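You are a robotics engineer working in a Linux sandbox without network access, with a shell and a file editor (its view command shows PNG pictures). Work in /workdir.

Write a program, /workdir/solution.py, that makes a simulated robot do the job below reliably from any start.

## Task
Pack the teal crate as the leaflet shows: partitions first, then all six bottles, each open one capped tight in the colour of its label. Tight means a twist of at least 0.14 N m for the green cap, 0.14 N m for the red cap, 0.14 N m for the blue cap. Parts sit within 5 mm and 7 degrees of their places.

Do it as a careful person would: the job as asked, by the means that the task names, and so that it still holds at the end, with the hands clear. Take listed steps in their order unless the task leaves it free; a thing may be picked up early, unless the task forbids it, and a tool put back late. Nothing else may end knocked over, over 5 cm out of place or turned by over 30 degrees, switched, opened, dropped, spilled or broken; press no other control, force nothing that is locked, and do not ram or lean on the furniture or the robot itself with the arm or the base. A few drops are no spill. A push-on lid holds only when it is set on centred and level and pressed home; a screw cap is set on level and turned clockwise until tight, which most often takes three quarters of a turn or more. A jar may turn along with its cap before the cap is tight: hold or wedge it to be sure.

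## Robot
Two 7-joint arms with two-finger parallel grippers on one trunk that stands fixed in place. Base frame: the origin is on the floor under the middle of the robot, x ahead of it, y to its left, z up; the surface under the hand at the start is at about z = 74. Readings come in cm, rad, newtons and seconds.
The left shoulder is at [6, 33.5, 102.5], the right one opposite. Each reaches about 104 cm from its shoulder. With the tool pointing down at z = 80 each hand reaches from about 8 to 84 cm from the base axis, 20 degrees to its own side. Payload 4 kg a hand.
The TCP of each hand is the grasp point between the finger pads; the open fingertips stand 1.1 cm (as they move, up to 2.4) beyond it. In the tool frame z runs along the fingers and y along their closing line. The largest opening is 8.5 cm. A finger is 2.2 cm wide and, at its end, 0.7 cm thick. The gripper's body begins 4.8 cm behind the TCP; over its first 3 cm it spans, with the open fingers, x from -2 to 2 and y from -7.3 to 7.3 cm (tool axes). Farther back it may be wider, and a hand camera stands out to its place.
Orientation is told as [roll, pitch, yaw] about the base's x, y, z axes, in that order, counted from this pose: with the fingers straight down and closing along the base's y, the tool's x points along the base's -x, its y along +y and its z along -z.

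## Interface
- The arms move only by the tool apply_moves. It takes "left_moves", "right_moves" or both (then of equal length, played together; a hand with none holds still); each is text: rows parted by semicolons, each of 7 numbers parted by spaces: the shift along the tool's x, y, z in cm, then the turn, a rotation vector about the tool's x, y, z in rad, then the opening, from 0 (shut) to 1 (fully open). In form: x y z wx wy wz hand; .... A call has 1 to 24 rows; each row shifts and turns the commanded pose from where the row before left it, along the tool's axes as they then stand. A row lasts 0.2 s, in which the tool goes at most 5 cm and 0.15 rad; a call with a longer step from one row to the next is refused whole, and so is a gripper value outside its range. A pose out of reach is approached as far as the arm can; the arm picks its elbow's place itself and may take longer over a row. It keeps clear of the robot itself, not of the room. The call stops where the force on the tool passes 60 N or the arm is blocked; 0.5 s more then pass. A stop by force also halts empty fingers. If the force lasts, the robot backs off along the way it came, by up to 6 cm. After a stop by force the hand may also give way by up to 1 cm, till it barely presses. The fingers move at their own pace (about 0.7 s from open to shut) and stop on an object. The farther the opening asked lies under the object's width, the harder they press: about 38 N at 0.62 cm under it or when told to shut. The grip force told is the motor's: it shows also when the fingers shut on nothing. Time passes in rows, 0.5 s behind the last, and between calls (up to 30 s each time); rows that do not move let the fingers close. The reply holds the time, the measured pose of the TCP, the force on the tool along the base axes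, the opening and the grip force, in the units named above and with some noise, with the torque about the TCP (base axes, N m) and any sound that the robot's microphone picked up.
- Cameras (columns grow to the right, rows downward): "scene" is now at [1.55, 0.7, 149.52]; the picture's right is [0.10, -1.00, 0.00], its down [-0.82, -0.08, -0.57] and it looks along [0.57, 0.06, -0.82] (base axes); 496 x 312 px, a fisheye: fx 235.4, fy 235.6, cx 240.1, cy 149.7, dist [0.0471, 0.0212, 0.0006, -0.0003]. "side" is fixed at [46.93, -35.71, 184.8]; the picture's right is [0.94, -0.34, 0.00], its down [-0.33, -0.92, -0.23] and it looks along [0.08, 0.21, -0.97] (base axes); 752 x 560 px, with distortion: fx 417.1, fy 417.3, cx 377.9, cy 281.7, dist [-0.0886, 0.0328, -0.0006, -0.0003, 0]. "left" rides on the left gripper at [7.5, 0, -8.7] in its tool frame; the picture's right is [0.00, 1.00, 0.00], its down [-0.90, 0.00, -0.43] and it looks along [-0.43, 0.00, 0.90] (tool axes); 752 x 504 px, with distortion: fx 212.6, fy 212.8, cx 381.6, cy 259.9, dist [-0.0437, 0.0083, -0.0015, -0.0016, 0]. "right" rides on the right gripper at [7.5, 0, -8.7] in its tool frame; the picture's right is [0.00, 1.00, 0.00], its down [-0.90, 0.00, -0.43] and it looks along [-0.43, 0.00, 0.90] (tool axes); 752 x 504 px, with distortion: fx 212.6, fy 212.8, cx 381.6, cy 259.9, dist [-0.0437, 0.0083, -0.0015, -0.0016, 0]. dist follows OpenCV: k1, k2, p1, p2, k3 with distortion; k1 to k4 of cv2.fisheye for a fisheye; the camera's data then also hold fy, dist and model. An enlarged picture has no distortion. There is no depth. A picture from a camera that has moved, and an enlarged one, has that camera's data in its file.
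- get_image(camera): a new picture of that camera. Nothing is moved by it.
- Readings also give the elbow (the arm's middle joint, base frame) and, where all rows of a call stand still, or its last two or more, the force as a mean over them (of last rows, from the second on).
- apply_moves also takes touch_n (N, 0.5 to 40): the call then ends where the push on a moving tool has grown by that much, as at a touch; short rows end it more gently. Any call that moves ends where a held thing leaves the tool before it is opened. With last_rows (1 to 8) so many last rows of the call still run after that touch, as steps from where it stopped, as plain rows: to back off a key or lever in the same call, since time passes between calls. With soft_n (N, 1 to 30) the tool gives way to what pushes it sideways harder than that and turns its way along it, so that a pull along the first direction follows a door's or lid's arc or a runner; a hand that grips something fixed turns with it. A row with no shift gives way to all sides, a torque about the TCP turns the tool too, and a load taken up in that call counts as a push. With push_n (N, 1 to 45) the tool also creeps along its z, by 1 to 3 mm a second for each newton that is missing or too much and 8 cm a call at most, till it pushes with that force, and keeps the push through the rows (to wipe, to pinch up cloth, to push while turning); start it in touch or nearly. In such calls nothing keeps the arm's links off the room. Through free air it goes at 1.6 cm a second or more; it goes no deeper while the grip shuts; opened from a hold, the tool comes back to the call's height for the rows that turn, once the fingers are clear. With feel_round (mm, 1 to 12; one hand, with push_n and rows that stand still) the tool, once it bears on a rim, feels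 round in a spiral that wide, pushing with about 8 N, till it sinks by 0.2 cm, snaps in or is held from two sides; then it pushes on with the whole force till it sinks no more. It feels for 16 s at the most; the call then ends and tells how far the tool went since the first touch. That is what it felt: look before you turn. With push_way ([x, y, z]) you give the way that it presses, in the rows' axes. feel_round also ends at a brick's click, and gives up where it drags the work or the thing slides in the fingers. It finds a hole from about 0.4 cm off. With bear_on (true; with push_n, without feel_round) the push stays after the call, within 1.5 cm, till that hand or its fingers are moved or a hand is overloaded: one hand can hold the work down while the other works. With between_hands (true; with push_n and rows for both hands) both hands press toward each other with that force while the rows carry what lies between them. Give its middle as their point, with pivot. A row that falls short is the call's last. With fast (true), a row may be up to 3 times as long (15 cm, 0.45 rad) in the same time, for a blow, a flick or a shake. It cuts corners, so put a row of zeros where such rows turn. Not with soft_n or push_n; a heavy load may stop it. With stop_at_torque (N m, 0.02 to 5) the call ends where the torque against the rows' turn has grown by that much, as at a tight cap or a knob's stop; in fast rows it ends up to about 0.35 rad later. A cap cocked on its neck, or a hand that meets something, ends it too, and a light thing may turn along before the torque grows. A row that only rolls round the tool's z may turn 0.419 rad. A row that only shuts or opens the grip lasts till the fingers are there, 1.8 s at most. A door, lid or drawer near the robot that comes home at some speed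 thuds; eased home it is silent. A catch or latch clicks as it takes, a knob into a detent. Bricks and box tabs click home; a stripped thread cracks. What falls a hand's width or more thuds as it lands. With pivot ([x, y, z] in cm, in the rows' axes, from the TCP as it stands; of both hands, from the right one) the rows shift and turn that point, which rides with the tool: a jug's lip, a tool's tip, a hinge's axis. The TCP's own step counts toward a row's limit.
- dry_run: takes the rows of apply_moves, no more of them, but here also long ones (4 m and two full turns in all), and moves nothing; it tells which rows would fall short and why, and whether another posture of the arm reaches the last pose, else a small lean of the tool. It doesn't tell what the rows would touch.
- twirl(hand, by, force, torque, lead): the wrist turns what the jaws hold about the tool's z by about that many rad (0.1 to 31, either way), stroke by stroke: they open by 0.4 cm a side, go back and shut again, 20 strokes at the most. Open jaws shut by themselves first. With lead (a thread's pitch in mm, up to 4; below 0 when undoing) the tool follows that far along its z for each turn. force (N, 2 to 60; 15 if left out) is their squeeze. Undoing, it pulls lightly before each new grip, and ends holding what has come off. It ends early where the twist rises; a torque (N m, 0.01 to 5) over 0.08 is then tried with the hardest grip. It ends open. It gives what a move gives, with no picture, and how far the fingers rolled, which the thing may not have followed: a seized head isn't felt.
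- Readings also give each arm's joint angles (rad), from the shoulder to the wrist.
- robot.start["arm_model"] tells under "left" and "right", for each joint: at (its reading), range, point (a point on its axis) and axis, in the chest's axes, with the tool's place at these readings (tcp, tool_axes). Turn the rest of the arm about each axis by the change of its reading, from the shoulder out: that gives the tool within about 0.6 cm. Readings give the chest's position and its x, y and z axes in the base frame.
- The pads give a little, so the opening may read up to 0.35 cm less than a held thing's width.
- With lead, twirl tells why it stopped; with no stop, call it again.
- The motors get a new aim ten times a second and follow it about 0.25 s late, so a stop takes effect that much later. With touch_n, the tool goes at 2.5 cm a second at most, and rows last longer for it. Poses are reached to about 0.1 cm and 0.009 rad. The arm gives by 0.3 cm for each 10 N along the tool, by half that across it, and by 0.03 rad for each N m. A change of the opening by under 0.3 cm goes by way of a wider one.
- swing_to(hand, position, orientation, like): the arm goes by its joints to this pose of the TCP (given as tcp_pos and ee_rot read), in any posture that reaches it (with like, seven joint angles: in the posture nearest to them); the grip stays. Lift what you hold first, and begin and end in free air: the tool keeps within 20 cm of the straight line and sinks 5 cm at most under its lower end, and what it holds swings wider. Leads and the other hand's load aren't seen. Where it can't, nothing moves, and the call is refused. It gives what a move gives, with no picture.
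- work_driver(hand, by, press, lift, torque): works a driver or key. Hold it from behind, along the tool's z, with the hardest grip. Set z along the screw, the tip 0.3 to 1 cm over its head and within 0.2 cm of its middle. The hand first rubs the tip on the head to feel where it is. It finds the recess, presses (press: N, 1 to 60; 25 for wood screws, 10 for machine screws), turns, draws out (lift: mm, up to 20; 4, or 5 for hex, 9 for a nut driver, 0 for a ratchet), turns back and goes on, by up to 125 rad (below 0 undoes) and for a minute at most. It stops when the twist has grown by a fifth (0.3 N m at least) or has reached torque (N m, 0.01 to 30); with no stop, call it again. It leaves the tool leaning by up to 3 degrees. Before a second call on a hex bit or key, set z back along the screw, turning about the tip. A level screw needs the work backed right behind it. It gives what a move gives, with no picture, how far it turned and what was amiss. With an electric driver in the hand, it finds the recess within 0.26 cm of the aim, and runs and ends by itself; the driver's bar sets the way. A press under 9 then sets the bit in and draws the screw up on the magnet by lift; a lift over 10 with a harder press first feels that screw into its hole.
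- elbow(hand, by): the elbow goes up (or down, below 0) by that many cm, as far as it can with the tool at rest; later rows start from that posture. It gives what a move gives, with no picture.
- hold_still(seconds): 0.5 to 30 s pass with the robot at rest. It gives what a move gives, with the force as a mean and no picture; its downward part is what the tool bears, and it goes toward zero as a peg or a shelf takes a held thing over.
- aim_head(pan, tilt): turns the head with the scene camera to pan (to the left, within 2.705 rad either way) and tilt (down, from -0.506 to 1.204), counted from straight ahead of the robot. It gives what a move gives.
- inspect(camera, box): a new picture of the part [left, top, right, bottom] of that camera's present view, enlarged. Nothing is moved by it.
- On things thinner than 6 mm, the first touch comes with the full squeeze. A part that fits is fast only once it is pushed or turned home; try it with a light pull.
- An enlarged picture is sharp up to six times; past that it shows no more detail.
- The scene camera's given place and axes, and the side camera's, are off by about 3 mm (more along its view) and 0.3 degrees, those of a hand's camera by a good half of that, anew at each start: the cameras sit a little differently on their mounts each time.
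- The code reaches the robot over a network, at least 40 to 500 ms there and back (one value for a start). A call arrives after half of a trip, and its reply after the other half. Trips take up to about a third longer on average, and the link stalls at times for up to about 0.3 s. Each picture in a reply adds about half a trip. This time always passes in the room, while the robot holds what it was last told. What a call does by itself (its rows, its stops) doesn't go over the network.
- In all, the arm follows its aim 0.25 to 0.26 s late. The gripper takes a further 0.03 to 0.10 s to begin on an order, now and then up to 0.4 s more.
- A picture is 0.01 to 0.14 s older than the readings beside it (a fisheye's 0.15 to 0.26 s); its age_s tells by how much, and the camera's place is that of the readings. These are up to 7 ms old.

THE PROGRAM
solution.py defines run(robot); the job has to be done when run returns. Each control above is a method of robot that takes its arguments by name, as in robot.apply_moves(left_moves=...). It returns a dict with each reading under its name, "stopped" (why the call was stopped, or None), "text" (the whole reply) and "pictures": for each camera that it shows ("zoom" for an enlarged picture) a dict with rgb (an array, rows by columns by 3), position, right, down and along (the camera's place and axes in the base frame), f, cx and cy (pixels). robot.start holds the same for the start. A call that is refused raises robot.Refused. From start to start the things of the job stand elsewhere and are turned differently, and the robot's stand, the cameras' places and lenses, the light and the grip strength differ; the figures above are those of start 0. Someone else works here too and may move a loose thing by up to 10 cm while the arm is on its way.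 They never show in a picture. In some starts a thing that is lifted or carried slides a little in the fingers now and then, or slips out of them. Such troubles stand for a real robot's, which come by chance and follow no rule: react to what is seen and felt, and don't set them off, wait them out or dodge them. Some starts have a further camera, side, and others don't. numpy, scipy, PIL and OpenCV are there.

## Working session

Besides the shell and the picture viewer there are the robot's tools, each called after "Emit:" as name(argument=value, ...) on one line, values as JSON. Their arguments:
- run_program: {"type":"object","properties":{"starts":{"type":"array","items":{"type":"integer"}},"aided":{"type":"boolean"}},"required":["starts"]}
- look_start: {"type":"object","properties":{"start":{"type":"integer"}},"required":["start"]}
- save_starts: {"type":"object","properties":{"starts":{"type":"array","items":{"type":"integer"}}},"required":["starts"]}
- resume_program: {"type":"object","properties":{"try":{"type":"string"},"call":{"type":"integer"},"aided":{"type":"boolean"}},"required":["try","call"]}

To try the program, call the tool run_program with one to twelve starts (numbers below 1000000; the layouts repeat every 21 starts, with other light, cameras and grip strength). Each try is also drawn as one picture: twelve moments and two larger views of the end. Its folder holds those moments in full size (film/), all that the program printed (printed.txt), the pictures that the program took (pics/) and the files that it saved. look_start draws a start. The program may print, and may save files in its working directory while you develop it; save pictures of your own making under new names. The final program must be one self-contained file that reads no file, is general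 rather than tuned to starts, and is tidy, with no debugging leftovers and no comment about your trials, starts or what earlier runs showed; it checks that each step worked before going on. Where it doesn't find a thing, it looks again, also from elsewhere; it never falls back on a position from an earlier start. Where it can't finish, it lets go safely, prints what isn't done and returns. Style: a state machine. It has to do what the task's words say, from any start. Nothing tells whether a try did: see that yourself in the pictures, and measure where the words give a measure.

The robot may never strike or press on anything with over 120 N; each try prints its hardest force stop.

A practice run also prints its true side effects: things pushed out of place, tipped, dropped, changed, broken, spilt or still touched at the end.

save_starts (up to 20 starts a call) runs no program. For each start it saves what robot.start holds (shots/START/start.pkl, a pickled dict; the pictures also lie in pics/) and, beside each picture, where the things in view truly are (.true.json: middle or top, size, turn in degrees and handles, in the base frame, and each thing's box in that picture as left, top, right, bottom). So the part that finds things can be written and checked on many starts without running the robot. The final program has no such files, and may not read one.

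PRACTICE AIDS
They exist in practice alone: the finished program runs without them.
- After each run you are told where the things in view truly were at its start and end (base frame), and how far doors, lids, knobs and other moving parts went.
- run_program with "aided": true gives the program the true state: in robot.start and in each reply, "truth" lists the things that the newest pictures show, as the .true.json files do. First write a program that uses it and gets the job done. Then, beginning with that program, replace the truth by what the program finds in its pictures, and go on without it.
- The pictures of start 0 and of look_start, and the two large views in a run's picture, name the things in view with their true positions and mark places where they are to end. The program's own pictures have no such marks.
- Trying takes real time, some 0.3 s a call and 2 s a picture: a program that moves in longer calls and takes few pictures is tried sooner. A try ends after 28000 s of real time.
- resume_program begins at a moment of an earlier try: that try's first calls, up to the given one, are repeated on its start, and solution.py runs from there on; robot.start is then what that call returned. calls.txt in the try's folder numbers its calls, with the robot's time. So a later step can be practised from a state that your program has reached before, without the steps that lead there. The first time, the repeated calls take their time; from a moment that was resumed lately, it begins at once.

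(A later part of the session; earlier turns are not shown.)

```bash
cd /workdir && cat src/5_job.py
```

```text
# --------------------------------------------------------------------------------------------------- job

TRIES = 14                      # for each thing
SNUG = 0.29                     # N m: the twist at which a cap counts as tight, well over the 0.14 asked for
TOLERANCE = 0.5                 # how far from its place a part may sit
NOTABLE = {"plate": 0.35, "bottle": 0.3, "cap": 0.12}        # a slide in the fingers that is more than noise
FEELERS = ((0, 0), (0, 0), (1, 0), (-1, 0), (0, 1), (0, -1), (2, 0), (-2, 0))       # offsets to try after a bump
LOOKOUTS = ((52, 14), (50, 42), (70, 30), (66, 4))          # spots for the left hand to search from


def shifted(route, before, after):
    """The route moved along with a thing whose frame has changed."""
    result = pose_of(after @ np.linalg.inv(before) @ frame(route))
    result[..., 5] = route[..., 5] + wrapped(result[..., 5] - route[..., 5])
    return result


class Packer:
    """The state machine: each state is a method that does one step, checks it and returns the next state."""

    def __init__(self, robot):
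        readings = dict(robot.start)
        self.arms = [Arm(robot, name, readings) for name in ("left", "right")]
        self.crate, self.holder = Thing("crate", "crate", "teal"), Thing("partition holder", "holder", "wood")
        self.parts = parts_list()
        self.things = [Thing("leaflet", "leaflet", "paper"), self.crate] + self.parts + [self.holder]
        self.eyes = Eyes(robot, self.arms, self.things)
        self.thing, self.arm = self.crate, self.arms[0]     # what is being worked on, and by which arm
        self.plan = self.rescue = self.route = self.first_sight = None
        self.misses = self.bumps = 0        # failed tries in a row to take the thing, and to insert it

    def run(self):
        state = self.survey
        for _ in range(600):
            try:
                state = state()
            except Exception as trouble:
                print(f"Trouble with the {self.thing.name}: {trouble}")
                self.thing.failures += 1
                state = self.recover
            if state is None or self.thing.failures >= TRIES:
                break
        self.finish()

    # Moving about

    def other(self, arm):
        return self.arms[arm is self.arms[0]]

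    def nearer_arm(self, point):
        return min(self.arms, key=lambda arm: norm(point - arm.shoulder))

    def travel(self, arm, pose, joints=None):
        """Takes an empty hand to the pose by a swing high over the table."""
        high = arm.aloft(pose)
        joints = arm.posture(high) if joints is None else joints
        if arm.aim[2] < ALOFT - 1:
            arm.go(arm.aloft(arm.aim))
        between = pose_of(arm.chain(np.linspace(arm.joints, joints, 12)[1:-1])[0])
        if clearance(between, arm.opening, skins(self.things)).min() < 1:
            arm.swing(arm.rest, arm.rest_joints)
        arm.swing(high, joints)
        if pose[2] < high[2] - 0.1:
            arm.go(arm.near_aim(pose))

    def park(self, arm):
        if norm(arm.aim - arm.rest) > 0.1:
            self.travel(arm, arm.rest, arm.rest_joints)
        if arm.opening < FULL_OPENING:
            arm.grip(FULL_OPENING)

    def look_down_on(self, thing, turn=1.5):
        """Brings the nearer hand over the thing, for a clear view of it."""
        arm = self.arm = self.nearer_arm(thing.position)
        self.park(self.other(arm))
        self.travel(arm, lookout(arm, thing.position, (arm.side * turn) % TURN, 26))
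        arm.grip(FULL_OPENING)
        return arm

    def reach_round(self, arm, route, opening):
        """Brings the fingers down round a cap in the crate, by feel."""
        arm.go(route[1], opening=opening)
        arm.settle(route[1])
        if arm.move(route[2], pace=0.3, touch_n=4):
            raise Trouble("the fingers met something on the way down")

    def withdraw(self, arm):
        """Lets go and takes the hand straight out from between the things.

        The fingers open wide as soon as they are above the bottles, so that they cannot draw one out of its cell.
        """
        arm.load, arm.aim = None, arm.pose
        if arm.aim[2] < ALOFT - 1:
            arm.grip(min(arm.width + SLACK, FULL_OPENING))
            arm.aim, wrist = arm.pose, frame(arm.pose)[:3, 2]
            if wrist[2] < 0.4:
                arm.go(arm.aim + (*4.5 * wrist[:2], 0, 0, 0, 0), pace=0.8)
            arm.go(lifted(arm.aim, 3), pace=0.6)
            if arm.pose[2] > CLEAR + 1.3:
                arm.grip(FULL_OPENING)
            arm.go(arm.aloft(arm.aim, 1))
        arm.grip(FULL_OPENING)

    def put_down(self, arm):
        """Swings the load over the end of its grasp's route, and lowers it there until it touches."""
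        arm.move(arm.overhead(arm.aim))
        arm.swing(arm.overhead(arm.grasp.route[0]), arm.grasp.joints)
        high, near, low = arm.near_aim(arm.grasp.route)
        arm.go(high)
        if not arm.move(near, pace=0.5, touch_n=4):
            arm.move(lifted(low, -0.5), pace=0.25, touch_n=3)

    def back_off(self, grasp):
        """Takes a hand away from a thing that the other one holds."""
        arm = grasp.arm
        arm.load = None
        arm.grip(grasp.opening)
        arm.go(arm.near_aim(grasp.route[0]), pace=0.8)
        self.park(arm)

    # Looking

    def locate(self, thing, arm=None):
        """Finds a thing close to where it is thought to be. Tells its frame before."""
        before = thing.frame
        if not self.eyes.locate(arm or self.arm, thing):
            raise Trouble(f"the {thing.name} is not where it was")
        if thing.bottle and thing.packed:
            thing.bottle.frame = at(*thing.position[:2], thing.bottle.position[2])
        return before

    def views(self):
        """Sets of pictures of the whole table: first with the hands out of the way, then from more and more spots."""
        for arm in self.arms:
            self.park(arm)
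        pictures = self.eyes.head_views() + [self.eyes.overview(arm.name) for arm in self.arms]
        yield pictures
        for (x, y), arm in itertools.product(LOOKOUTS, self.arms):
            self.park(self.other(arm))
            self.travel(arm, lookout(arm, np.array([x, y * arm.side]), np.pi + 1.6 * arm.side, 36))
            pictures = pictures[-2:] + [self.eyes.overview(arm.name)]
            yield pictures

    def close_ups(self, points):
        """Pictures of the points, from those of three sides that a hand can get to."""
        arm = self.arm = self.nearer_arm(points.mean(0))
        self.park(self.other(arm))
        pictures = []
        for turn in (0.9, 3.0, 5.2)[::-arm.side]:
            with contextlib.suppress(Trouble):
                self.travel(arm, lookout(arm, points.mean(0), turn, 25, back=5))
                pictures.append(self.eyes.picture(arm.name, points))
        return pictures

    def search(self, wanted):
        """Looks for all that stands on the table, for as long as a wanted thing is missing. Tells what is missing."""
        missing = [thing for thing in self.things if thing.kind != "plate" and not thing.packed]
        for pictures in self.views():
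            missing = [thing for thing in missing if not self.eyes.find(thing, pictures, places(thing))]
            if not set(missing) & set(wanted):
                break
        return missing

    def seat(self):
        """Where the present thing belongs."""
        if self.thing.bottle:
            return at(*self.thing.bottle.position) @ at(z=CAP_HOME)
        return self.crate.frame @ self.thing.seat

    def way_home(self, part):
        """The shift along the crate's floor that would bring a part to its place."""
        return (self.crate.frame @ part.seat)[:2, 3] - part.position[:2]

    def check_load(self):
        """Checks that the load is still in the fingers, and follows it where it has slid."""
        arm = self.arm
        if not arm.holding:
            raise Trouble("it slipped out of the fingers")
        slide = self.eyes.in_hand(arm, arm.grasp.hold) @ np.linalg.inv(self.first_sight)
        slid = norm(carried(slide, arm.load.ends) - arm.load.ends).max()
        arm.hold = slide @ arm.grasp.hold if slid > NOTABLE[arm.load.kind] else arm.grasp.hold
        arm.load.frame = frame(arm.pose) @ np.linalg.inv(arm.hold)

    # States that prepare the job

    def survey(self):
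        """Looks over the table for the crate."""
        if self.crate in self.search([self.crate]):
            raise Trouble("it is nowhere to be seen")
        return self.calibrate

    def calibrate(self):
        """Learns how the cameras sit on their mounts, from views of the crate from several sides."""
        for arm in self.arms:
            pictures = []
            for turn, height in ((0.7, 28), (2.2, 19), (4.1, 28), (5.6, 19))[::-arm.side]:
                self.travel(arm, lookout(arm, self.crate.position, turn, height))
                if not pictures:
                    self.locate(self.crate, arm)
                pictures.append(self.eyes.picture(arm.name, self.crate.surroundings(1.5)))
            self.eyes.calibrate_hand(arm, pictures, self.crate)
            self.park(arm)
        self.eyes.calibrate_head(self.crate)
        return self.choose_side

    def choose_side(self):
        """The crate is alike both ways round: the open bottles go to the side where the hands can tighten them."""
        def cost(side):
            model = [Thing("crate", "crate", "teal", frame=side)] + parts_list()
            for part in model[1:]:
                part.frame, part.capped = side @ part.seat, True
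            fixed = [thing for thing in model + self.things[:1] if thing.kind != "cap"]
            plans = [plan_tightening(self.arms, cap, cap.bottle.position, -side[:3, 1], skins(fixed, cap.bottle))
                     for cap in model if cap.kind == "cap"]
            return sum(plan.cost if plan else 100 for plan in plans)

        self.search([thing for thing in self.things if thing.kind not in ("leaflet", "plate")])
        sides = [side for side in (self.crate.frame, self.crate.frame @ at(yaw=np.pi)) if side[0, 1] > -0.5]
        self.crate.frame = min(sides, key=cost) if len(sides) > 1 else sides[0]
        return self.choose_part

    def choose_part(self):
        """Takes the parts in the leaflet's order, and then the caps that are still to be tightened."""
        for self.thing in self.parts:
            if self.thing.round and self.thing.frame is None and not self.thing.failures:
                return self.find_fallen
        for self.thing in self.parts:
            if self.thing.frame is None:
                return self.find_partitions if self.thing.kind == "plate" else self.find_fallen
            if not self.thing.packed:
                return self.approach
        for self.thing in self.parts:
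            if self.thing.kind == "cap" and not self.thing.tight:
                return self.hold_bottle
        return self.inspect_work

    def find_partitions(self):
        """Finds from above how the holder is turned and which partition stands in which groove."""
        if self.holder.frame is None:
            raise Trouble("its holder is nowhere to be seen")
        arm = self.look_down_on(self.holder, 1.5 + 0.7 * (self.thing.failures % 3))
        pictures = [self.eyes.picture(arm.name, self.holder.surroundings(7))]
        if not self.eyes.find(self.holder, pictures, places(self.holder, 6)):
            raise Trouble("its holder is not where it was")
        self.eyes.find_plates(pictures + [self.eyes.picture(arm.name, self.holder.surroundings(3))], self.holder)
        return self.find_fallen if self.thing.frame is None else self.approach

    # States that bring a part to its place

    def approach(self):
        """Brings a hand over the thing and looks whether it is still there."""
        thing, before = self.thing, self.thing.frame
        direct = None if thing.fallen else plan_transfer(self.arms, thing, self.seat(), self.things)
        self.rescue = None if direct else plan_rescue(self.arms, thing, self.seat(), self.things)
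        if not direct and (not self.rescue or self.misses > 1):
            return self.shove
        plan = self.plan = direct or self.rescue.pick
        arm = self.arm = plan.arm
        self.park(self.other(arm))
        self.travel(arm, plan.route[0], plan.joints)
        if self.eyes.refresh(arm):
            return self.approach
        if not thing.fallen:
            self.locate(thing)
        if distance(before, thing.frame) > 1.5:
            return self.approach
        plan.route = arm.near_aim(shifted(plan.route, before, thing.frame))
        return self.grasp

    def grasp(self):
        """Looks once more from just above the thing, then goes down round it and shuts the fingers."""
        arm, thing, plan = self.arm, self.thing, self.plan
        arm.go(plan.route[1], opening=plan.opening)
        before = self.locate(thing)
        if distance(before, thing.frame) > 1:
            return self.approach
        plan.route = shifted(plan.route, before, thing.frame)
        arm.go(plan.route[1])
        self.misses += 1
        if arm.move(plan.route[2], pace=0.35, touch_n=4):
            raise Trouble("the fingers met something on the way down")
        arm.settle(plan.route[2])
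        thing.base = None
        arm.take(thing, plan)
        self.misses = self.bumps = 0
        return self.lift_fallen if self.rescue else self.lift

    def lift(self):
        """Notes how the thing looks in the fingers, and lifts it off."""
        arm, (_, near, low) = self.arm, self.plan.route
        arm.wait()
        self.first_sight = self.eyes.in_hand(arm, arm.hold) if self.thing.round else arm.hold
        arm.go(near if self.thing.kind == "plate" else lifted(low, SKIM[self.thing.kind]), pace=0.6)
        return self.carry

    def carry(self):
        """Carries the thing a stretch of its way, and looks ahead before the next one."""
        arm = self.arm
        if self.thing.round or not arm.holding:
            self.check_load()
        self.eyes.refresh(arm)
        self.route, poses, heights = plan_delivery(arm, self.seat(), self.things)
        stops = [index for index in range(4, min(10, len(poses) - 5)) if heights[index:index + 2].max() < 4]
        arm.go(*poses[:stops[-1] + 1 if stops else None], pace=STRIDE + 0.1)
        return self.carry if stops else self.line_up

    def line_up(self):
        """Looks where exactly the thing's place is, and brings it right over that."""
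        arm, thing, seat, hover = self.arm, self.thing, self.seat(), self.arm.aim
        goal = frame(self.route[2]) @ np.linalg.inv(arm.hold)
        self.check_load()
        if not self.eyes.locate(arm, self.crate) and not self.eyes.refresh(arm):
            raise Trouble("the crate is not where it was")
        if distance(seat, self.seat()) > 1.2:
            return self.carry
        if thing.kind == "cap":
            arm.go(lifted(hover, 2), over_mouth(arm, thing.bottle, self.eyes.mounts[arm.name][:3, 3]), pace=2)
            self.eyes.locate_mouth(arm, thing.bottle)
            arm.go(lifted(hover, 2), hover, pace=2)
        low = arm.near_aim(pose_of(self.seat() @ np.linalg.inv(seat) @ goal @ arm.hold))
        self.route = np.array([self.route[0], lifted(low, entry_height(thing) + 0.6), low])
        return self.insert

    def insert(self):
        """Lowers the thing by feel; where it bumps into something, it is lined up again a little to one side."""
        arm, thing = self.arm, self.thing
        offset = at(yaw=self.route[2, 5])[:3, :2] @ FEELERS[self.bumps] * (0.25 if thing.kind == "bottle" else 0.17)
        _, entry, low = self.route + (*offset, 0, 0, 0)
        arm.go(arm.eased(lifted(entry, max(arm.aim[2] - entry[2], 0)), reach=72.7), pace=1.0)
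        if not arm.move(entry, pace=0.4, touch_n=4):
            arm.settle(entry)
            if thing.kind == "cap":
                arm.move(lifted(low, -0.2), pace=0.12, touch_n=2.5)
            elif not arm.move(lifted(entry, -1.8), pace=0.1, touch_n=2.5 + self.bumps / 2):
                arm.move(lifted(low, 0.6), lifted(low, -0.6), pace=(0.4, 0.12), touch_n=4 + self.bumps)
            if arm.holding and arm.pose[2] - low[2] < (0.75 if thing.kind == "cap" else 1.4):
                return self.screw if thing.kind == "cap" else self.release
        self.bumps += 1
        arm.go(lifted(arm.aim, entry[2] + 0.7 - arm.aim[2]), pace=0.8)
        if self.bumps == len(FEELERS):
            raise Trouble("it does not go into its place")
        return self.line_up

    def screw(self):
        """Turns the cap down its thread under a light push, stroke by stroke, until the bottle turns along."""
        arm, cap = self.arm, self.thing
        axis, start, turned, angle = cap.position, arm.pose, 0.0, 0.0
        first, last = (free_turn(arm, axis, way, skins(self.things, cap, cap.bottle)) for way in (1, -1))
        arm.load, cap.base, cap.bottle.capped = None, self.crate, True
        while True:
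            stroke = min(angle - last, 2.1 * TURN - turned)
            arc = about_axis(arm.aim, axis, steps(0, -stroke))
            stopped = arm.move(*arc, spin=0.14, push_n=8, push_way=arm.downwards)
            if stopped or abs(arm.width - cap.width) > 0.35:
                raise Trouble(f"it does not turn down: {stopped}")
            turned += stroke
            if turned > 2.05 * TURN:
                return self.release
            arm.grip(cap.width + SLACK)
            arm.aim = arm.pose
            sunk = min(start[2] - arm.aim[2], 0.3)
            back = about_axis(lifted(start, -sunk), axis, steps(angle - stroke, first))
            arm.go(*back, spin=0.14)
            arm.settle(back[-1])
            arm.grip(0)
            angle = first

    def release(self):
        """Lets go, goes up and looks whether the thing is in its place."""
        arm, thing = self.arm, self.thing
        self.withdraw(arm)
        self.eyes.locate(arm, self.crate)
        thing.frame = at(*thing.position[:2], self.seat()[2, 3]) if thing.round else self.seat()
        thing.base = self.crate
        if not self.eyes.locate(arm, thing):
            raise Trouble("it does not show in its place")
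        for cap in self.parts:
            if cap.bottle is thing and thing.capped:
                cap.frame, cap.base = thing.frame @ at(z=CAP_HOME), self.crate
        return self.choose_part

    # States that tighten a cap

    def hold_bottle(self):
        """One hand takes the bottle by its shoulder, so that it cannot turn along with its cap."""
        cap = self.thing
        plan = self.plan = plan_tightening(self.arms, cap, cap.bottle.position, -self.crate.frame[:3, 1],
                                           skins(self.things, cap, cap.bottle))
        if plan is None:
            raise Trouble("the hands cannot both reach it")
        arm, before = plan.holder, cap.bottle.frame
        self.arm = arm
        self.park(plan.turner)
        self.travel(arm, plan.holder_route[0], plan.holder_joints)
        if self.eyes.refresh(arm):
            return self.hold_bottle
        self.locate(cap)
        plan.holder_route = shifted(plan.holder_route, before, cap.bottle.frame)
        plan.turner_route = shifted(plan.turner_route, before, cap.bottle.frame)
        arm.go(plan.holder_route[1], pace=1.5, spin=0.08, opening=SHOULDER_WIDTH + 1.0)
        arm.settle(plan.holder_route[1])
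        if arm.move(plan.holder_route[2], pace=0.3, touch_n=4):
            raise Trouble("the holding hand met something")
        arm.settle(plan.holder_route[2])
        arm.grip(0)
        if abs(arm.width - SHOULDER_WIDTH) > 0.5:
            raise Trouble(f"the holding hand shut to {arm.width} cm")
        return self.take_cap

    def take_cap(self):
        """The other hand comes down round the cap."""
        cap, plan = self.thing, self.plan
        arm, before = plan.turner, cap.bottle.frame
        self.arm = arm
        self.travel(arm, plan.turner_route[0], plan.turner_joints)
        self.locate(cap)
        self.route = shifted(plan.turner_route, before, cap.bottle.frame)
        self.reach_round(arm, self.route, cap.width + 1.0)
        return self.tighten

    def tighten(self):
        """Turns the cap in small steps, with a grip light enough to slip before the thread strips."""
        arm, cap, low, twists = self.arm, self.thing, self.route[2], [0.0]
        for stroke in range(8):
            arm.settle(low)
            arm.wait()
            rest = arm.reading("torque")[2]
            arm.grip(cap.width - 0.5 - 0.1 * stroke)
            for pose in about_axis(low, cap.bottle.position, -np.arange(0.1, self.plan.stroke, 0.1)):
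                arm.go(pose)
                arm.wait()
                twists.append(arm.reading("torque")[2] - rest)
                if np.mean(sorted(twists)[-2:]) > SNUG:
                    cap.tight = True
                    return self.let_go
            arm.grip(cap.width + SLACK)
            arm.go(*about_axis(low, cap.bottle.position, steps(arm.aim[5] - low[5], 0)), spin=0.14)
        raise Trouble("it does not get tight")

    def let_go(self):
        """Takes the turning hand away, then the holding one."""
        plan = self.plan
        self.withdraw(plan.turner)
        self.eyes.locate(plan.turner, self.crate)
        self.locate(self.thing)
        self.park(plan.turner)
        plan.holder.grip(SHOULDER_WIDTH + 1.0)
        plan.holder.go(plan.holder_route[1], plan.holder_route[0], pace=(0.8, 1.5), spin=0.08)
        return self.choose_part

    # States that get a fallen part upright

    def find_fallen(self):
        """Searches the table for the thing lying any way round, and makes sure of it from close by.

        If it does not show from afar, the hands also look closely where it was lost, and into holder and crate.
        """
        thing = self.thing
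        nooks = [other.position[:2] for other in (self.holder, self.crate) if other.frame is not None]
        nooks = [np.append(nook, TABLE + 3) for nook in (*thing.traces[-1:], *nooks)]
        everywhere = grid(*(np.arange(*span, 1.3) for span in (*WORKSPACE, (TABLE + 0.4, CLEAR))))
        around = grid(*[np.linspace(-1, 1, 17)] * 3) * (4 if thing.kind == "cap" else 9)
        for pictures in self.views():
            if thing.kind == "bottle" and self.eyes.find(thing, pictures, places(thing)):
                return self.choose_part
            glimpses = [thing.middle[:3, 3]] if self.eyes.find_tumbled(thing, pictures, everywhere) else []
            for spot in glimpses + nooks:
                if self.eyes.find_tumbled(thing, self.close_ups(spot + around), spot + around):
                    return self.choose_part
                thing.frame, nooks = None, []
        raise Trouble("it is nowhere to be seen")

    def shove(self):
        """Pushes or drags a partition or cap that the fingers cannot get round into the open."""
        thing, self.misses = self.thing, 0
        loose = thing.kind != "bottle" and not thing.base and not thing.is_over(self.crate)
        plan = loose and plan_shove(self.arms, thing, self.things)
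        if not plan:
            raise Trouble("no hand can take it")
        arm = self.arm = plan.arm
        self.park(self.other(arm))
        self.travel(arm, plan.route[0], plan.joints)
        _, near, low, end = arm.near_aim(plan.route)
        arm.go(near, opening=0)
        arm.move(lifted(low, -0.8 * plan.on_top), pace=0.25, touch_n=3)
        feel = {"push_n": 4, "push_way": arm.downwards} if plan.on_top else {"touch_n": 6}
        arm.move(arm.aim + end - low, pace=0.4, **feel)
        self.withdraw(arm)
        thing.lose()
        thing.failures += 1
        return self.choose_part

    def lift_fallen(self):
        """Lifts the thing high enough to be turned over."""
        arm, low = self.arm, self.plan.route[2]
        arm.go(lifted(low, 2), arm.aloft(low, 10), pace=(0.6, 1.5))
        arm.move(arm.overhead(arm.aim))
        if not arm.holding:
            raise Trouble("it slipped out of the fingers")
        return self.hand_over if self.rescue.giving else self.land

    def hand_over(self):
        """One hand holds the thing out in mid-air, and the other takes it by a better hold."""
        thing, giving, taking = self.thing, self.rescue.giving, self.rescue.taking
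        arm = taking.arm
        arm.grip(taking.opening)
        giving.arm.swing(giving.route[0], giving.joints)
        arm.swing(taking.route[0], taking.joints)
        try:
            giving.arm.go(giving.arm.near_aim(giving.route[1]), pace=1.5)
            self.locate(thing, arm)
            near, there = arm.near_aim(pose_of(thing.frame @ taking.hold @ at(z=np.array([5, 0]))))
            arm.go(near, pace=1.0)
            if arm.move(there, pace=0.35, touch_n=4):
                raise Trouble("the second hand met something")
            arm.settle(there)
            arm.take(thing, self.rescue.landing)
        except Trouble:
            self.back_off(taking)
            raise
        self.arm = arm
        self.back_off(giving)
        return self.land

    def land(self):
        """Turns the thing upright. A partition is then carried on; anything else is stood on the table first."""
        arm, thing = self.arm, self.thing
        arm.grasp, self.first_sight = self.rescue.landing, arm.hold
        if thing.kind == "plate":
            arm.swing(arm.overhead(arm.grasp.route[0]), arm.grasp.joints)
            return self.carry
        self.put_down(arm)
        self.withdraw(arm)
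        thing.lose()
        thing.failures += 1
        return self.find_fallen

    # States that check and mend

    def inspect_work(self):
        """Looks from above whether every bottle and cap is in its place, with room to spare."""
        self.thing = self.crate
        self.look_down_on(self.crate)
        self.locate(self.crate)
        for self.thing in self.parts:
            if self.thing.round:
                self.locate(self.thing)
        for self.thing in self.parts:
            if self.thing.kind == "bottle" and norm(self.way_home(self.thing)) > 0.7 * TOLERANCE:
                self.thing.failures += 1
                return self.retake
        return None

    def retake(self):
        """Brings the fingers round the cap of a bottle that stands to one side of its cell."""
        bottle = self.thing
        plan = self.plan = plan_retaking(self.arms, bottle, self.things)
        if plan is None:
            raise Trouble("no hand can move it to the middle of its cell")
        arm, before = plan.arm, bottle.frame
        self.arm = arm
        self.park(self.other(arm))
        self.travel(arm, plan.route[0], plan.joints)
        self.locate(self.crate)
        self.locate(bottle)
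        plan.route = arm.near_aim(shifted(plan.route, at(*before[:3, 3]), at(*bottle.position)))
        self.reach_round(arm, plan.route, plan.opening)
        return self.centre

    def centre(self):
        """Takes the bottle just off the floor, and sets it down in the middle of its cell."""
        arm, low = self.arm, self.plan.route[2]
        middle = low + (*self.way_home(self.thing), 0, 0, 0, 0)
        arm.settle(low)
        arm.take(self.thing, self.plan)
        arm.go(lifted(low, 0.25), pace=0.1)
        arm.settle(lifted(middle, 0.25))
        arm.move(lifted(middle, -0.1), pace=0.1, touch_n=3)
        return self.release

    def free_hands(self):
        for arm in sorted(self.arms, key=lambda arm: abs(arm.pose[4])):
            if arm.holding:
                self.put_down(arm)
            self.withdraw(arm)

    def recover(self):
        """Frees both hands after a step has failed, and looks where the things are now."""
        thing = self.thing
        self.free_hands()
        if thing is self.crate and not any(part.packed for part in self.parts):
            return self.survey
        in_crate = thing is not self.crate and thing.frame is not None and thing.is_over(self.crate)
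        for other in self.search([self.crate]):
            if other.round:
                other.lose()
        if in_crate:
            return self.look_in_crate
        if thing is not self.crate:
            thing.lose()
        return self.choose_part

    def look_in_crate(self):
        """Looks whether the present thing is in its place after all, and whether a cap has taken its bottle along."""
        thing, bottle = self.thing, self.thing.bottle
        arm = self.look_down_on(self.crate, 0.8 + 0.7 * (thing.failures % 3))
        self.locate(self.crate)
        thing.frame, thing.base = self.seat(), self.crate
        if not self.eyes.locate(arm, thing):
            thing.lose()
        if bottle:
            screwed_on, bottle.capped = bottle.capped, thing.packed
            if screwed_on and not thing.packed and not self.eyes.locate(arm, bottle):
                bottle.lose()
                bottle.capped = True
        return self.choose_part

    def finish(self):
        """Leaves the hands empty and clear of the things, and tells what is not done."""
        try:
            self.free_hands()
            for arm in self.arms:
                self.park(arm)
        except Exception as trouble:
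            print(f"The hands could not be parked: {trouble}")
        undone = [f"the {part.name} is not in its place" for part in self.parts
                  if not part.packed or part.round and norm(self.way_home(part)) > TOLERANCE]
        undone += [f"the {part.name} is not tight" for part in self.parts if part.bottle and not part.tight]
        print("Not done: " + "; ".join(undone) if undone else "The crate is packed and the caps are tight.")


def run(robot):
    Packer(robot).run()
```

```bash
cd /workdir && sed -n '473,600p' runs/036_start300/log.txt | cut -c1-170; echo ======; grep -n "CLUNG" -A130 runs/036_start301/log.txt | cut -c1-170
```

```text
     .. left [49.91 13.84 89.84 -0.01  0.04  2.28] cpu 0.1
 1161.4 c675 lift_fallen [red cap] real 1371
     .. left [ 49.91  13.84 111.    -0.01   0.04   2.28] cpu 0.0
 1165.7 c677 land [red cap] real 1376
   stop: 681 stopped in row 18 (left hand): the force on the tool changed by as much as was asked; the commanded pose now lies on the row's line, as far along as t
   move stopped off [-0.02  0.02  9.75 -0.    0.    0.  ] F [ 0.2 -1.   0.8] T [ 0.01  0.04 -0.01] w 3.12
     .. left [49.99 14.02 98.   -0.    0.    3.66] cpu 0.0
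 1183.7 c686 find_fallen [red cap] real 1394
   see#253 red cap: ok 0.82=0.93*0.88 n88 [49.29 13.78 86.8   1.46] t1 err [-0.09 -0.03  0.1 ]
   see#256 red cap: ok 0.48=0.97*0.50 n227 [49.48 13.92 88.25 -3.04] t174 err [ 0.09  0.04 -0.05]
     .. left [43.04 12.33 99.    0.    0.    0.47] cpu 2.5
 1203.7 c697 choose_part [red cap] real 1416
     .. left [43.04 12.33 99.    0.    0.    0.47] cpu 0.0
 1203.7 c697 approach [red cap] real 1416
     .. left [49.43 14.49 99.28 -0.    0.1   1.67] cpu 1.0
 1209.2 c700 grasp [red cap] real 1423
   see#259 red cap: ok 0.83=0.95*0.87 n108 [49.4  13.68 86.79 -3.04] t2 err [-0.01 -0.1   0.09]
   move done off [ 0.03 -0.05 -0.08  0.   -0.    0.  ] F [ 0.3 -0.5 -0.1] T [ 0.   -0.02  0.02] w 4.61
     .. left [49.36 13.76 89.45 -0.01  0.03  1.66] cpu 0.1
 1218.5 c707 lift_fallen [red cap] real 1430
     .. left [ 49.36  13.76 111.    -0.01   0.03   1.66] cpu 0.0
 1222.8 c709 land [red cap] real 1435
   stop: 713 stopped in row 19 (left hand): the force on the tool changed by as much as was asked; the commanded pose now lies on the row's line, as far along as t
   move stopped off [ 0.01 -0.08  9.81  0.    0.   -0.  ] F [ 0.3  0.1 -0.5] T [ 0.02 -0.01 -0.03] w 3.12
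     .. left [50.01 13.92 98.    0.    0.    4.71] cpu 0.0
 1245.2 c718 find_fallen [red cap] real 1459
   TRUE MOVE soy sauce bottle [[49.4, 13.8, 81.0]] -> [50.1, 13.4, 81.0] tilt 0 yaw -125.0
   see#263 red cap: ok 0.81=0.93*0.87 n98 [49.95 13.45 86.72  0.09] t2 err [-0.13  0.04  0.02]
   see#266 red cap: ok 0.48=0.97*0.49 n227 [50.1  13.59 88.25 -2.54] t174 err [ 0.01  0.1  -0.05]
     .. left [43.7  12.   99.    0.    0.    0.47] cpu 2.5
 1265.6 c729 choose_part [red cap] real 1482
     .. left [43.7  12.   99.    0.    0.    0.47] cpu 0.0
 1265.6 c729 approach [red cap] real 1482
     .. left [50.05 14.25 99.67 -0.11  0.    0.09] cpu 1.0
 1270.1 c732 grasp [red cap] real 1489
   see#269 red cap: ok 0.82=0.95*0.86 n73 [49.96 13.47 86.8  -2.53] t2 err [-0.16  0.08  0.1 ]
   move done off [ 0.06 -0.01 -0.12 -0.   -0.    0.  ] F [-0.1  0.   0.1] T [-0.02 -0.02  0.  ] w 4.53
     .. left [49.88 13.52 89.86 -0.02 -0.03  0.09] cpu 0.1
 1281.7 c741 lift_fallen [red cap] real 1499
     .. left [ 49.88  13.52 111.    -0.02  -0.03   0.09] cpu 0.0
 1285.9 c743 land [red cap] real 1504
   stop: 747 stopped in row 18 (left hand): the force on the tool changed by as much as was asked; the commanded pose now lies on the row's line, as far along as t
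   move stopped off [ 0.01  0.07  9.88  0.   -0.   -0.  ] F [-0.2  0.2  0.6] T [ 0.02 -0.01  0.03] w 3.16
     .. left [49.91 13.99 98.    0.   -0.    2.62] cpu 0.0
 1306.7 c752 find_fallen [red cap] real 1524
   see#273 red cap: ok 0.82=0.94*0.87 n99 [49.74 13.83 86.76  2.62] t2 err [-0.13  0.04  0.06]
   see#276 red cap: ok 0.46=0.97*0.47 n228 [49.95 13.98 88.22 -1.94] t173 err [ 0.04  0.08 -0.07]
     .. left [43.5  12.36 99.    0.    0.    0.48] cpu 2.7
 1329.3 c763 choose_part [red cap] real 1550
     .. left [43.5  12.36 99.    0.    0.    0.48] cpu 0.0
 1329.3 c763 approach [red cap] real 1550
     .. left [50.01 14.69 99.64  0.06  0.1   2.01] cpu 1.0
 1335.8 c766 grasp [red cap] real 1557
   see#279 red cap: ok 0.79=0.95*0.82 n58 [49.82 13.71 86.8  -1.93] t3 err [-0.1  -0.06  0.1 ]
   move done off [-0.07 -0.03 -0.02 -0.   -0.    0.  ] F [ 0.   0.1 -0.3] T [ 0.03 -0.04 -0.02] w 4.51
     .. left [49.75 13.83 89.86 -0.01  0.04  2.01] cpu 0.1
 1345.1 c773 lift_fallen [red cap] real 1565
     .. left [ 49.75  13.83 111.    -0.01   0.04   2.01] cpu 0.0
 1349.5 c775 land [red cap] real 1570
   stop: 779 stopped in row 18 (left hand): the force on the tool changed by as much as was asked; the commanded pose now lies on the row's line, as far along as t
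   move stopped off [ 0.    0.    9.84  0.    0.   -0.  ] F [0.7 0.6 0.3] T [ 0.02  0.04 -0.03] w 3.14
     .. left [50.   14.   98.    0.    0.    3.94] cpu 0.0
 1368.7 c784 find_fallen [red cap] real 1589
   see#283 red cap: ok 0.79=0.95*0.83 n50 [48.97 13.44 88.22 -2.49] t48 err [-1.11 -0.29  1.25]
   see#286 red cap: ok 0.45=0.97*0.46 n213 [49.52 13.71 88.24  1.11] t173 err [ 0.01  0.01 -0.06]
     .. left [42.1  11.97 99.    0.    0.    0.45] cpu 2.6
 1389.3 c795 choose_part [red cap] real 1611
     .. left [42.1  11.97 99.    0.    0.    0.45] cpu 0.0
 1389.3 c795 approach [red cap] real 1611
     .. left [49.53 14.43 99.65  0.11 -0.06  3.65] cpu 1.0
 1399.9 c798 grasp [red cap] real 1620
   see#289 red cap: ok 0.81=0.95*0.85 n62 [49.6  13.54 86.83  1.11] t4 err [ 0.14 -0.03  0.13]
   move done off [ 0.01  0.   -0.03 -0.    0.    0.  ] F [-0.3 -0.4 -0.7] T [ 0.05 -0.01 -0.04] w 4.51
     .. left [49.75 13.68 89.89  0.02 -0.06  3.65] cpu 0.1
 1409.4 c805 lift_fallen [red cap] real 1628
     .. left [ 49.75  13.68 111.     0.02  -0.06   3.65] cpu 0.0
 1413.7 c807 land [red cap] real 1634
   stop: 811 stopped in row 18 (left hand): the force on the tool changed by as much as was asked; the commanded pose now lies on the row's line, as far along as t
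   move stopped off [ 0.   -0.05  9.9   0.    0.    0.  ] F [-0.6  0.3 -0.1] T [0.   0.   0.01] w 3.18
     .. left [49.94 13.95 98.    0.    0.    2.54] cpu 0.0
 1430.7 c816 find_fallen [red cap] real 1649
   TRUE MOVE soy sauce bottle [[49.5, 13.6, 81.0]] -> [50.6, 14.0, 81.0] tilt 0 yaw 67.0
   see#293 red cap: ok 0.80=0.92*0.87 n108 [50.49 13.96 86.72 -0.98] t2 err [-0.09 -0.04  0.02]
   see#296 red cap: ok 0.47=0.97*0.49 n227 [50.62 14.1  88.25  2.44] t174 err [ 0.03  0.01 -0.05]
     .. left [44.25 12.43 99.    0.    0.    0.49] cpu 2.5
 1453.4 c827 choose_part [red cap] real 1673
     .. left [44.25 12.43 99.    0.    0.    0.49] cpu 0.0
 1453.4 c827 approach [red cap] real 1673
     .. left [50.56 14.77 99.67 -0.    0.11  1.66] cpu 1.0
 1458.9 c830 grasp [red cap] real 1679
   see#299 red cap: ok 0.79=0.95*0.83 n56 [50.51 13.84 86.77  2.44] t4 err [-0.1  -0.11  0.06]
   move done off [-0.04  0.01 -0.1  -0.   -0.   -0.  ] F [-0.4  0.3 -0.3] T [ 0.01  0.   -0.03] w 4.59
     .. left [50.47 14.03 89.82 -0.01  0.06  1.67] cpu 0.1
 1470.1 c839 lift_fallen [red cap] real 1688
     .. left [ 50.47  14.03 111.    -0.01   0.06   1.67] cpu 0.0
 1474.3 c841 land [red cap] real 1693
   stop: 845 stopped in row 18 (left hand): the force on the tool changed by as much as was asked; the commanded pose now lies on the row's line, as far along as t
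   move stopped off [ 0.09 -0.01  9.86  0.    0.    0.  ] F [0.5 0.  0.1] T [-0.02  0.   -0.01] w 3.16
     .. left [50.01 14.   98.    0.    0.    0.01] cpu 0.0
 1492.7 c850 find_fallen [red cap] real 1711
   see#303 red cap: ok 0.78=0.92*0.85 n112 [50.78 13.93 88.28 -1.22] t179 err [-0.14 -0.07 -0.02]
   see#306 red cap: ok 0.48=0.97*0.50 n227 [50.9  14.11 88.23  2.32] t174 err [ 0.    0.03 -0.07]
     .. left [44.51 12.39 99.    0.    0.    0.49] cpu 2.6
 1521.9 c861 choose_part [red cap] real 1739
     .. left [44.51 12.39 99.    0.    0.    0.49] cpu 0.0
 1521.9 c861 approach [red cap] real 1739
     .. right [50.86 14.69 99.66  0.06  0.07  3.72] cpu 1.0
 1538.2 c865 grasp [red cap] real 1753
   see#309 red cap: ok 0.83=0.95*0.87 n108 [50.84 13.99 86.94  2.3 ] t3 err [-0.03  0.02  0.24]
   move done off [-0.02 -0.06 -0.06 -0.    0.    0.  ] F [ 0.3 -0.3  0.4] T [0.02 0.01 0.  ] w 4.5
     .. right [50.96 14.1  90.    0.01 -0.05  3.7 ] cpu 0.1
 1547.8 c872 lift_fallen [red cap] real 1761
     .. right [ 50.96  14.1  111.    -0.06   0.22   3.69] cpu 0.0
 1552.0 c874 land [red cap] real 1766
   stop: 878 stopped in row 18 (right hand): the force on the tool changed by as much as was asked; the commanded pose now lies on the row's line, as far along as 
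   move stopped off [ 0.11  0.05 10.01 -0.    0.    0.  ] F [-0.1  0.1 -0.4] T [-0.02  0.05 -0.01] w 3.13
     .. right [ 47.07 -30.95  98.    -0.     0.     1.4 ] cpu 0.0
 1569.6 c883 find_fallen [red cap] real 1786
   TRUE MOVE soy sauce bottle [[50.9, 14.0, 81.0]] -> [47.1, -31.7, 81.0] tilt 0 yaw -159.0
   see#313 red cap: ok 0.84=0.96*0.87 n104 [ 47.16 -31.65  86.64  -1.62] t1 err [ 0.06  0.04 -0.06]
   see#316 red cap: ok 0.70=0.97*0.73 n234 [ 47.11 -31.72  86.8    1.69] t1 err [-0.   -0.01  0.1 ]
     .. right [ 42.63 -27.43  99.     0.     0.     5.24] cpu 2.4
 1589.5 c894 choose_part [red cap] real 1808
     .. right [ 42.63 -27.43  99.     0.     0.     5.24] cpu 0.0
 1589.5 c894 approach [red cap] real 1808
     .. right [ 46.97 -31.7   99.46   0.     0.02   3.01] cpu 1.0
 1598.1 c897 grasp [red cap] real 1816
   see#319 red cap: ok 0.77=0.91*0.84 n107 [ 47.14 -31.7   86.93   1.7 ] t1 err [ 0.04 -0.    0.23]
======
436:   CLUNG blue cap
437-  956.7 c603 release [blue cap] real 1175
438-   TRUE MOVE cooking oil bottle [[49.2, 4.7, 81.5]] -> [51.6, 5.1, 86.3] tilt 26 yaw -163.0
439-   TRUE MOVE red cap [[54.8, 5.8, 88.0]] -> [55.9, 6.4, 88.2] tilt 7 yaw 53.0
440-   see#202 crate: ok 0.51=0.59*0.86 n157 [55.26  3.14 74.   -2.92] t0 err [-0.04  0.04  0.  ] yaw -0.3
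441-   see#203 blue cap: NO 0.04=0.35*0.10 n108 [48.34  4.72 87.2   0.  ] t0 err [-6.06 -0.98 -4.1 ] TILT 26
442-   see#204 blue cap: NO 0.06=0.54*0.11 n166 [48.31  4.76 87.2   0.  ] t0 err [-6.09 -0.94 -4.1 ] TILT 26
443-   TROUBLE it does not show in its place
444-     .. right [48.86  4.63 97.91 -0.   -0.01  5.13] cpu 0.2
445-  957.5 c607 recover [blue cap] real 1180
446-   see#208 leaflet: ok 0.51=0.83*0.61 n293 [86.78 -5.03 74.   -1.65] t0 
447-   see#208 crate: ok 0.36=0.47*0.78 n134 [55.28  3.05 74.   -2.92] t0 err [-0.02 -0.05  0.  ] yaw -0.2
448-   see#208 partition holder: ok 0.70=0.92*0.76 n130 [76.69 29.45 74.   -1.52] t0 err [-0.21 -0.05  0.  ] yaw 0.7 (old)
449-     .. right [ 40.  -44.  110.    0.   -0.4   1. ] cpu 2.9
450-  967.8 c614 look_in_crate [blue cap] real 1193
451-   see#209 crate: ok 0.41=0.48*0.87 n128 [55.26  3.11 74.   -2.92] t0 err [-0.04  0.01  0.  ] yaw -0.4
452-   see#210 blue cap: NO 0.03=0.34*0.08 n104 [48.36  4.34 87.2   0.  ] t0 err [-6.04 -1.36 -4.1 ] TILT 26
453-   see#211 blue cap: NO 0.10=0.59*0.17 n162 [48.41  4.08 87.2   0.  ] t0 err [-5.99 -1.62 -4.1 ] TILT 26
454-   see#212 cooking oil bottle: ok 0.09=0.42*0.21 n173 [49.32  4.28 74.5  -0.  ] t0 err [-2.28 -0.82 -4.8 ] TILT 26
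455-     .. left [ 53.58   4.1  100.     0.     0.     0.95] cpu 0.3
456-  981.1 c620 choose_part [blue cap] real 1207
457-     .. left [ 53.58   4.1  100.     0.     0.     0.95] cpu 0.0
458-  981.1 c620 find_fallen [blue cap] real 1207
459-   see#216 blue cap: ok 0.70=0.87*0.80 n196 [54.71  5.83 92.76 -0.88] t156 err [-0.01  0.08 -0.07] TILT 26
460-   see#219 blue cap: ok 0.65=0.97*0.68 n209 [54.12  5.64 91.41 -1.5 ] t24 err [0.03 0.02 0.04] TILT 26
461-     .. left [48.02  4.92 99.    0.    0.    0.38] cpu 2.5
462- 1008.8 c631 choose_part [blue cap] real 1235
463-     .. left [48.02  4.92 99.    0.    0.    0.38] cpu 0.0
464- 1008.8 c631 approach [blue cap] real 1235
465-     .. left [ 55.38   6.89 104.23   0.2   -0.1    2.9 ] cpu 1.0
466- 1017.5 c634 grasp [blue cap] real 1243
467-   see#222 blue cap: ok 0.51=0.60*0.86 n56 [54.2   5.67 91.47 -1.5 ] t24 err [0.11 0.06 0.1 ] TILT 26
468-   move done off [-0.06 -0.04 -0.07 -0.    0.   -0.  ] F [ 0.3 -0.1  0.5] T [ 0.02 -0.01  0.  ] w 4.52
469-     .. left [54.84  6.16 94.4   0.21 -0.1   2.91] cpu 0.1
470- 1028.8 c643 lift_fallen [blue cap] real 1253
471-     .. left [ 54.84   6.16 111.     0.21  -0.1    2.91] cpu 0.0
472- 1032.7 c645 land [blue cap] real 1258
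473-   stop: 649 stopped in row 19 (left hand): the force on the tool changed by as much as was asked; the commanded pose now lies on the row's line, as far along as t
474-   move stopped off [ 0.03 -0.02  9.91  0.   -0.   -0.01] F [ 0.7 -0.3 -0.3] T [0.03 0.03 0.02] w 3.14
475-     .. left [52.86 19.42 98.    0.    0.26  4.41] cpu 0.0
476- 1050.8 c654 find_fallen [blue cap] real 1276
477-   TRUE MOVE soy sauce bottle [[55.1, 6.1, 81.7]] -> [54.4, 5.7, 81.5] tilt 0 yaw -101.0
478-   TRUE MOVE cooking oil bottle [[51.6, 5.1, 86.3]] -> [52.8, 19.4, 81.0] tilt 0 yaw -77.0
479-   TRUE MOVE red cap [[55.9, 6.4, 88.2]] -> [54.4, 5.7, 88.0] tilt 0 yaw 52.0
480-   see#226 blue cap: ok 0.74=0.93*0.79 n136 [52.72 19.39 88.16 -0.11] t178 err [-0.07 -0.02 -0.14]
481-   see#229 blue cap: ok 0.63=0.97*0.65 n194 [52.87 19.4  86.75 -2.75] t1 err [0.06 0.01 0.04]
482-     .. left [46.71 17.1  99.    0.    0.    0.61] cpu 2.3
483- 1071.3 c665 choose_part [blue cap] real 1299
484-     .. left [46.71 17.1  99.    0.    0.    0.61] cpu 0.0
485- 1071.3 c665 approach [blue cap] real 1299
486-     .. left [52.78 19.54 99.8   0.01  0.02  2.67] cpu 1.0
487- 1079.1 c668 grasp [blue cap] real 1307
488-   see#232 blue cap: ok 0.79=0.95*0.83 n58 [52.93 19.37 86.89 -2.75] t0 err [ 0.13 -0.03  0.19]
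489-   move done off [ 0.    0.   -0.07 -0.   -0.   -0.  ] F [-0.5  0.   0.1] T [-0.02  0.01  0.  ] w 4.61
490-     .. left [52.93 19.38 89.95  0.    0.    2.67] cpu 0.1
491- 1088.5 c675 lift_fallen [blue cap] real 1315
492-     .. left [ 52.93  19.38 111.     0.     0.     2.67] cpu 0.0
493- 1092.8 c677 land [blue cap] real 1320
494-   stop: 681 stopped in row 18 (left hand): the force on the tool changed by as much as was asked; the commanded pose now lies on the row's line, as far along as t
495-   move stopped off [ 0.04 -0.02  9.83 -0.    0.   -0.  ] F [ 0.3 -1.   0.5] T [-0.04  0.04  0.  ] w 3.12
496-     .. left [53.04 19.98 98.   -0.    0.    5.42] cpu 0.0
497- 1113.9 c686 find_fallen [blue cap] real 1344
498-   see#236 blue cap: ok 0.72=0.92*0.79 n136 [52.94 19.82 88.16  2.82] t178 err [-0.15 -0.11 -0.14]
499-   see#239 blue cap: ok 0.62=0.97*0.65 n195 [53.07 19.83 86.76 -1.34] t1 err [-0.03 -0.06  0.06]
500-     .. left [46.95 17.47 99.    0.    0.    0.62] cpu 2.3
501- 1134.8 c697 choose_part [blue cap] real 1367
502-     .. left [46.95 17.47 99.    0.    0.    0.62] cpu 0.0
503- 1134.8 c697 approach [blue cap] real 1367
504-     .. left [53.06 19.91 99.82  0.   -0.01  4.79] cpu 0.9
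505- 1148.1 c700 grasp [blue cap] real 1379
506-   see#242 blue cap: ok 0.83=0.95*0.87 n108 [53.06 19.93 86.86 -1.34] t1 err [-0.05  0.05  0.16]
507-   move done off [-0.01  0.03 -0.13  0.    0.    0.  ] F [-0.8  0.6  0.4] T [ 0.   -0.01  0.  ] w 4.51
508-     .. left [53.03 19.99 89.93  0.01 -0.02  4.79] cpu 0.1
509- 1157.3 c707 lift_fallen [blue cap] real 1387
510-     .. left [ 53.03  19.99 111.     0.01  -0.02   4.79] cpu 0.0
511- 1161.7 c709 land [blue cap] real 1392
512-   stop: 713 stopped in row 18 (left hand): the force on the tool changed by as much as was asked; the commanded pose now lies on the row's line, as far along as t
513-   move stopped off [ 0.   -0.06  9.84  0.    0.   -0.  ] F [-0.7  0.4  0.4] T [0.   0.01 0.  ] w 3.16
514-     .. left [52.91 20.02 98.   -0.    0.    0.11] cpu 0.0
515- 1187.9 c718 find_fallen [blue cap] real 1418
516-   see#246 blue cap: ok 0.74=0.94*0.80 n135 [52.77 19.79 88.17  0.33] t178 err [-0.13 -0.04 -0.13]
517-   see#249 blue cap: ok 0.61=0.97*0.63 n193 [52.89 19.78 86.73  0.21] t2 err [-0.04 -0.01  0.03]
518-     .. left [46.76 17.44 99.    0.    0.    0.61] cpu 2.5
519- 1217.0 c729 choose_part [blue cap] real 1445
520-     .. left [46.76 17.44 99.    0.    0.    0.61] cpu 0.0
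521- 1217.0 c729 approach [blue cap] real 1445
522-     .. left [52.68 19.9  99.39  0.03  0.02  3.66] cpu 1.1
523- 1227.6 c732 grasp [blue cap] real 1455
524-   see#252 blue cap: ok 0.84=0.95*0.88 n86 [52.96 19.82 86.89  0.21] t0 err [0.07 0.03 0.19]
525-   move done off [ 0.09  0.08 -0.05  0.    0.   -0.  ] F [ 0.5 -0.8  1.2] T [-0.03  0.02  0.02] w 4.54
526-     .. left [52.97 19.84 89.55  0.   -0.01  3.66] cpu 0.1
527- 1241.7 c744 lift_fallen [blue cap] real 1465
528-     .. left [ 52.97  19.84 111.     0.    -0.01   3.66] cpu 0.0
529- 1246.0 c746 land [blue cap] real 1469
530-   stop: 750 stopped in row 19 (left hand): the force on the tool changed by as much as was asked; the commanded pose now lies on the row's line, as far along as t
531-   move stopped off [ 0.01  0.04  9.9  -0.   -0.    0.  ] F [0.  1.1 0.6] T [ 0.04  0.01 -0.01] w 3.17
532-     .. left [53.02 19.96 98.   -0.   -0.    3.45] cpu 0.0
533- 1260.7 c755 find_fallen [blue cap] real 1484
534-   see#256 blue cap: ok 0.72=0.93*0.78 n137 [52.88 20.17 88.16  1.57] t178 err [-0.13 -0.06 -0.14]
535-   see#259 blue cap: ok 0.68=0.97*0.70 n193 [52.97 20.18 86.75  2.57] t1 err [-0.05 -0.01  0.05]
536-     .. left [46.89 17.78 99.    0.    0.    0.62] cpu 2.6
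537- 1281.3 c766 choose_part [blue cap] real 1508
538-     .. left [46.89 17.78 99.    0.    0.    0.62] cpu 0.0
539- 1281.3 c766 approach [blue cap] real 1508
540-     .. left [52.82 20.28 99.41 -0.02  0.01  1.51] cpu 1.1
541- 1286.3 c769 grasp [blue cap] real 1514
542-   see#262 blue cap: ok 0.81=0.95*0.85 n58 [52.98 20.13 86.91  2.57] t0 err [-0.03 -0.07  0.21]
543-   move done off [-0.02  0.03 -0.06 -0.   -0.    0.  ] F [-0.2 -0.3  0.1] T [-0.01 -0.04 -0.03] w 4.63
544-     .. left [52.96 20.13 89.58 -0.01 -0.    1.52] cpu 0.1
545- 1295.7 c776 lift_fallen [blue cap] real 1522
546-     .. left [ 52.96  20.13 111.    -0.01  -0.     1.52] cpu 0.0
547- 1300.0 c778 land [blue cap] real 1528
548-   stop: 782 stopped in row 19 (left hand): the force on the tool changed by as much as was asked; the commanded pose now lies on the row's line, as far along as t
549-   move stopped off [ 0.04  0.07  9.93 -0.    0.   -0.  ] F [-0.4  0.3  0.1] T [-0.03  0.01  0.02] w 3.12
550-     .. left [53.04 20.07 98.   -0.    0.    5.23] cpu 0.0
551- 1324.1 c787 find_fallen [blue cap] real 1555
552-   see#266 blue cap: ok 0.70=0.92*0.76 n137 [52.87 20.07 88.2  -2.49] t178 err [-0.23 -0.05 -0.1 ]
553-   see#269 blue cap: ok 0.64=0.97*0.66 n192 [53.07 20.11 86.72  2.14] t1 err [-0.05  0.02  0.02]
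554-     .. left [46.88 17.69 99.    0.    0.    0.62] cpu 2.7
555- 1344.6 c798 choose_part [blue cap] real 1577
556-     .. left [46.88 17.69 99.    0.    0.    0.62] cpu 0.0
557- 1344.6 c798 approach [blue cap] real 1577
558-     .. left [52.92 20.19 99.78  0.02 -0.01  4.77] cpu 1.1
559- 1358.2 c801 grasp [blue cap] real 1589
560-   see#272 blue cap: ok 0.79=0.95*0.83 n58 [53.08 20.22 86.85  2.15] t1 err [-0.03  0.12  0.15]
561-   move done off [ 0.03  0.   -0.05  0.   -0.    0.  ] F [-0.5  0.2 -0.3] T [ 0.02  0.   -0.03] w 4.58
562-     .. left [53.05 20.25 89.91  0.01 -0.01  4.78] cpu 0.1
563- 1367.6 c808 lift_fallen [blue cap] real 1597
564-     .. left [ 53.05  20.25 111.     0.01  -0.01   4.78] cpu 0.0
565- 1371.9 c810 land [blue cap] real 1603
566-   stop: 814 stopped in row 18 (left hand): the force on the tool changed by as much as was asked; the commanded pose now lies on the row's line, as far along as t
```

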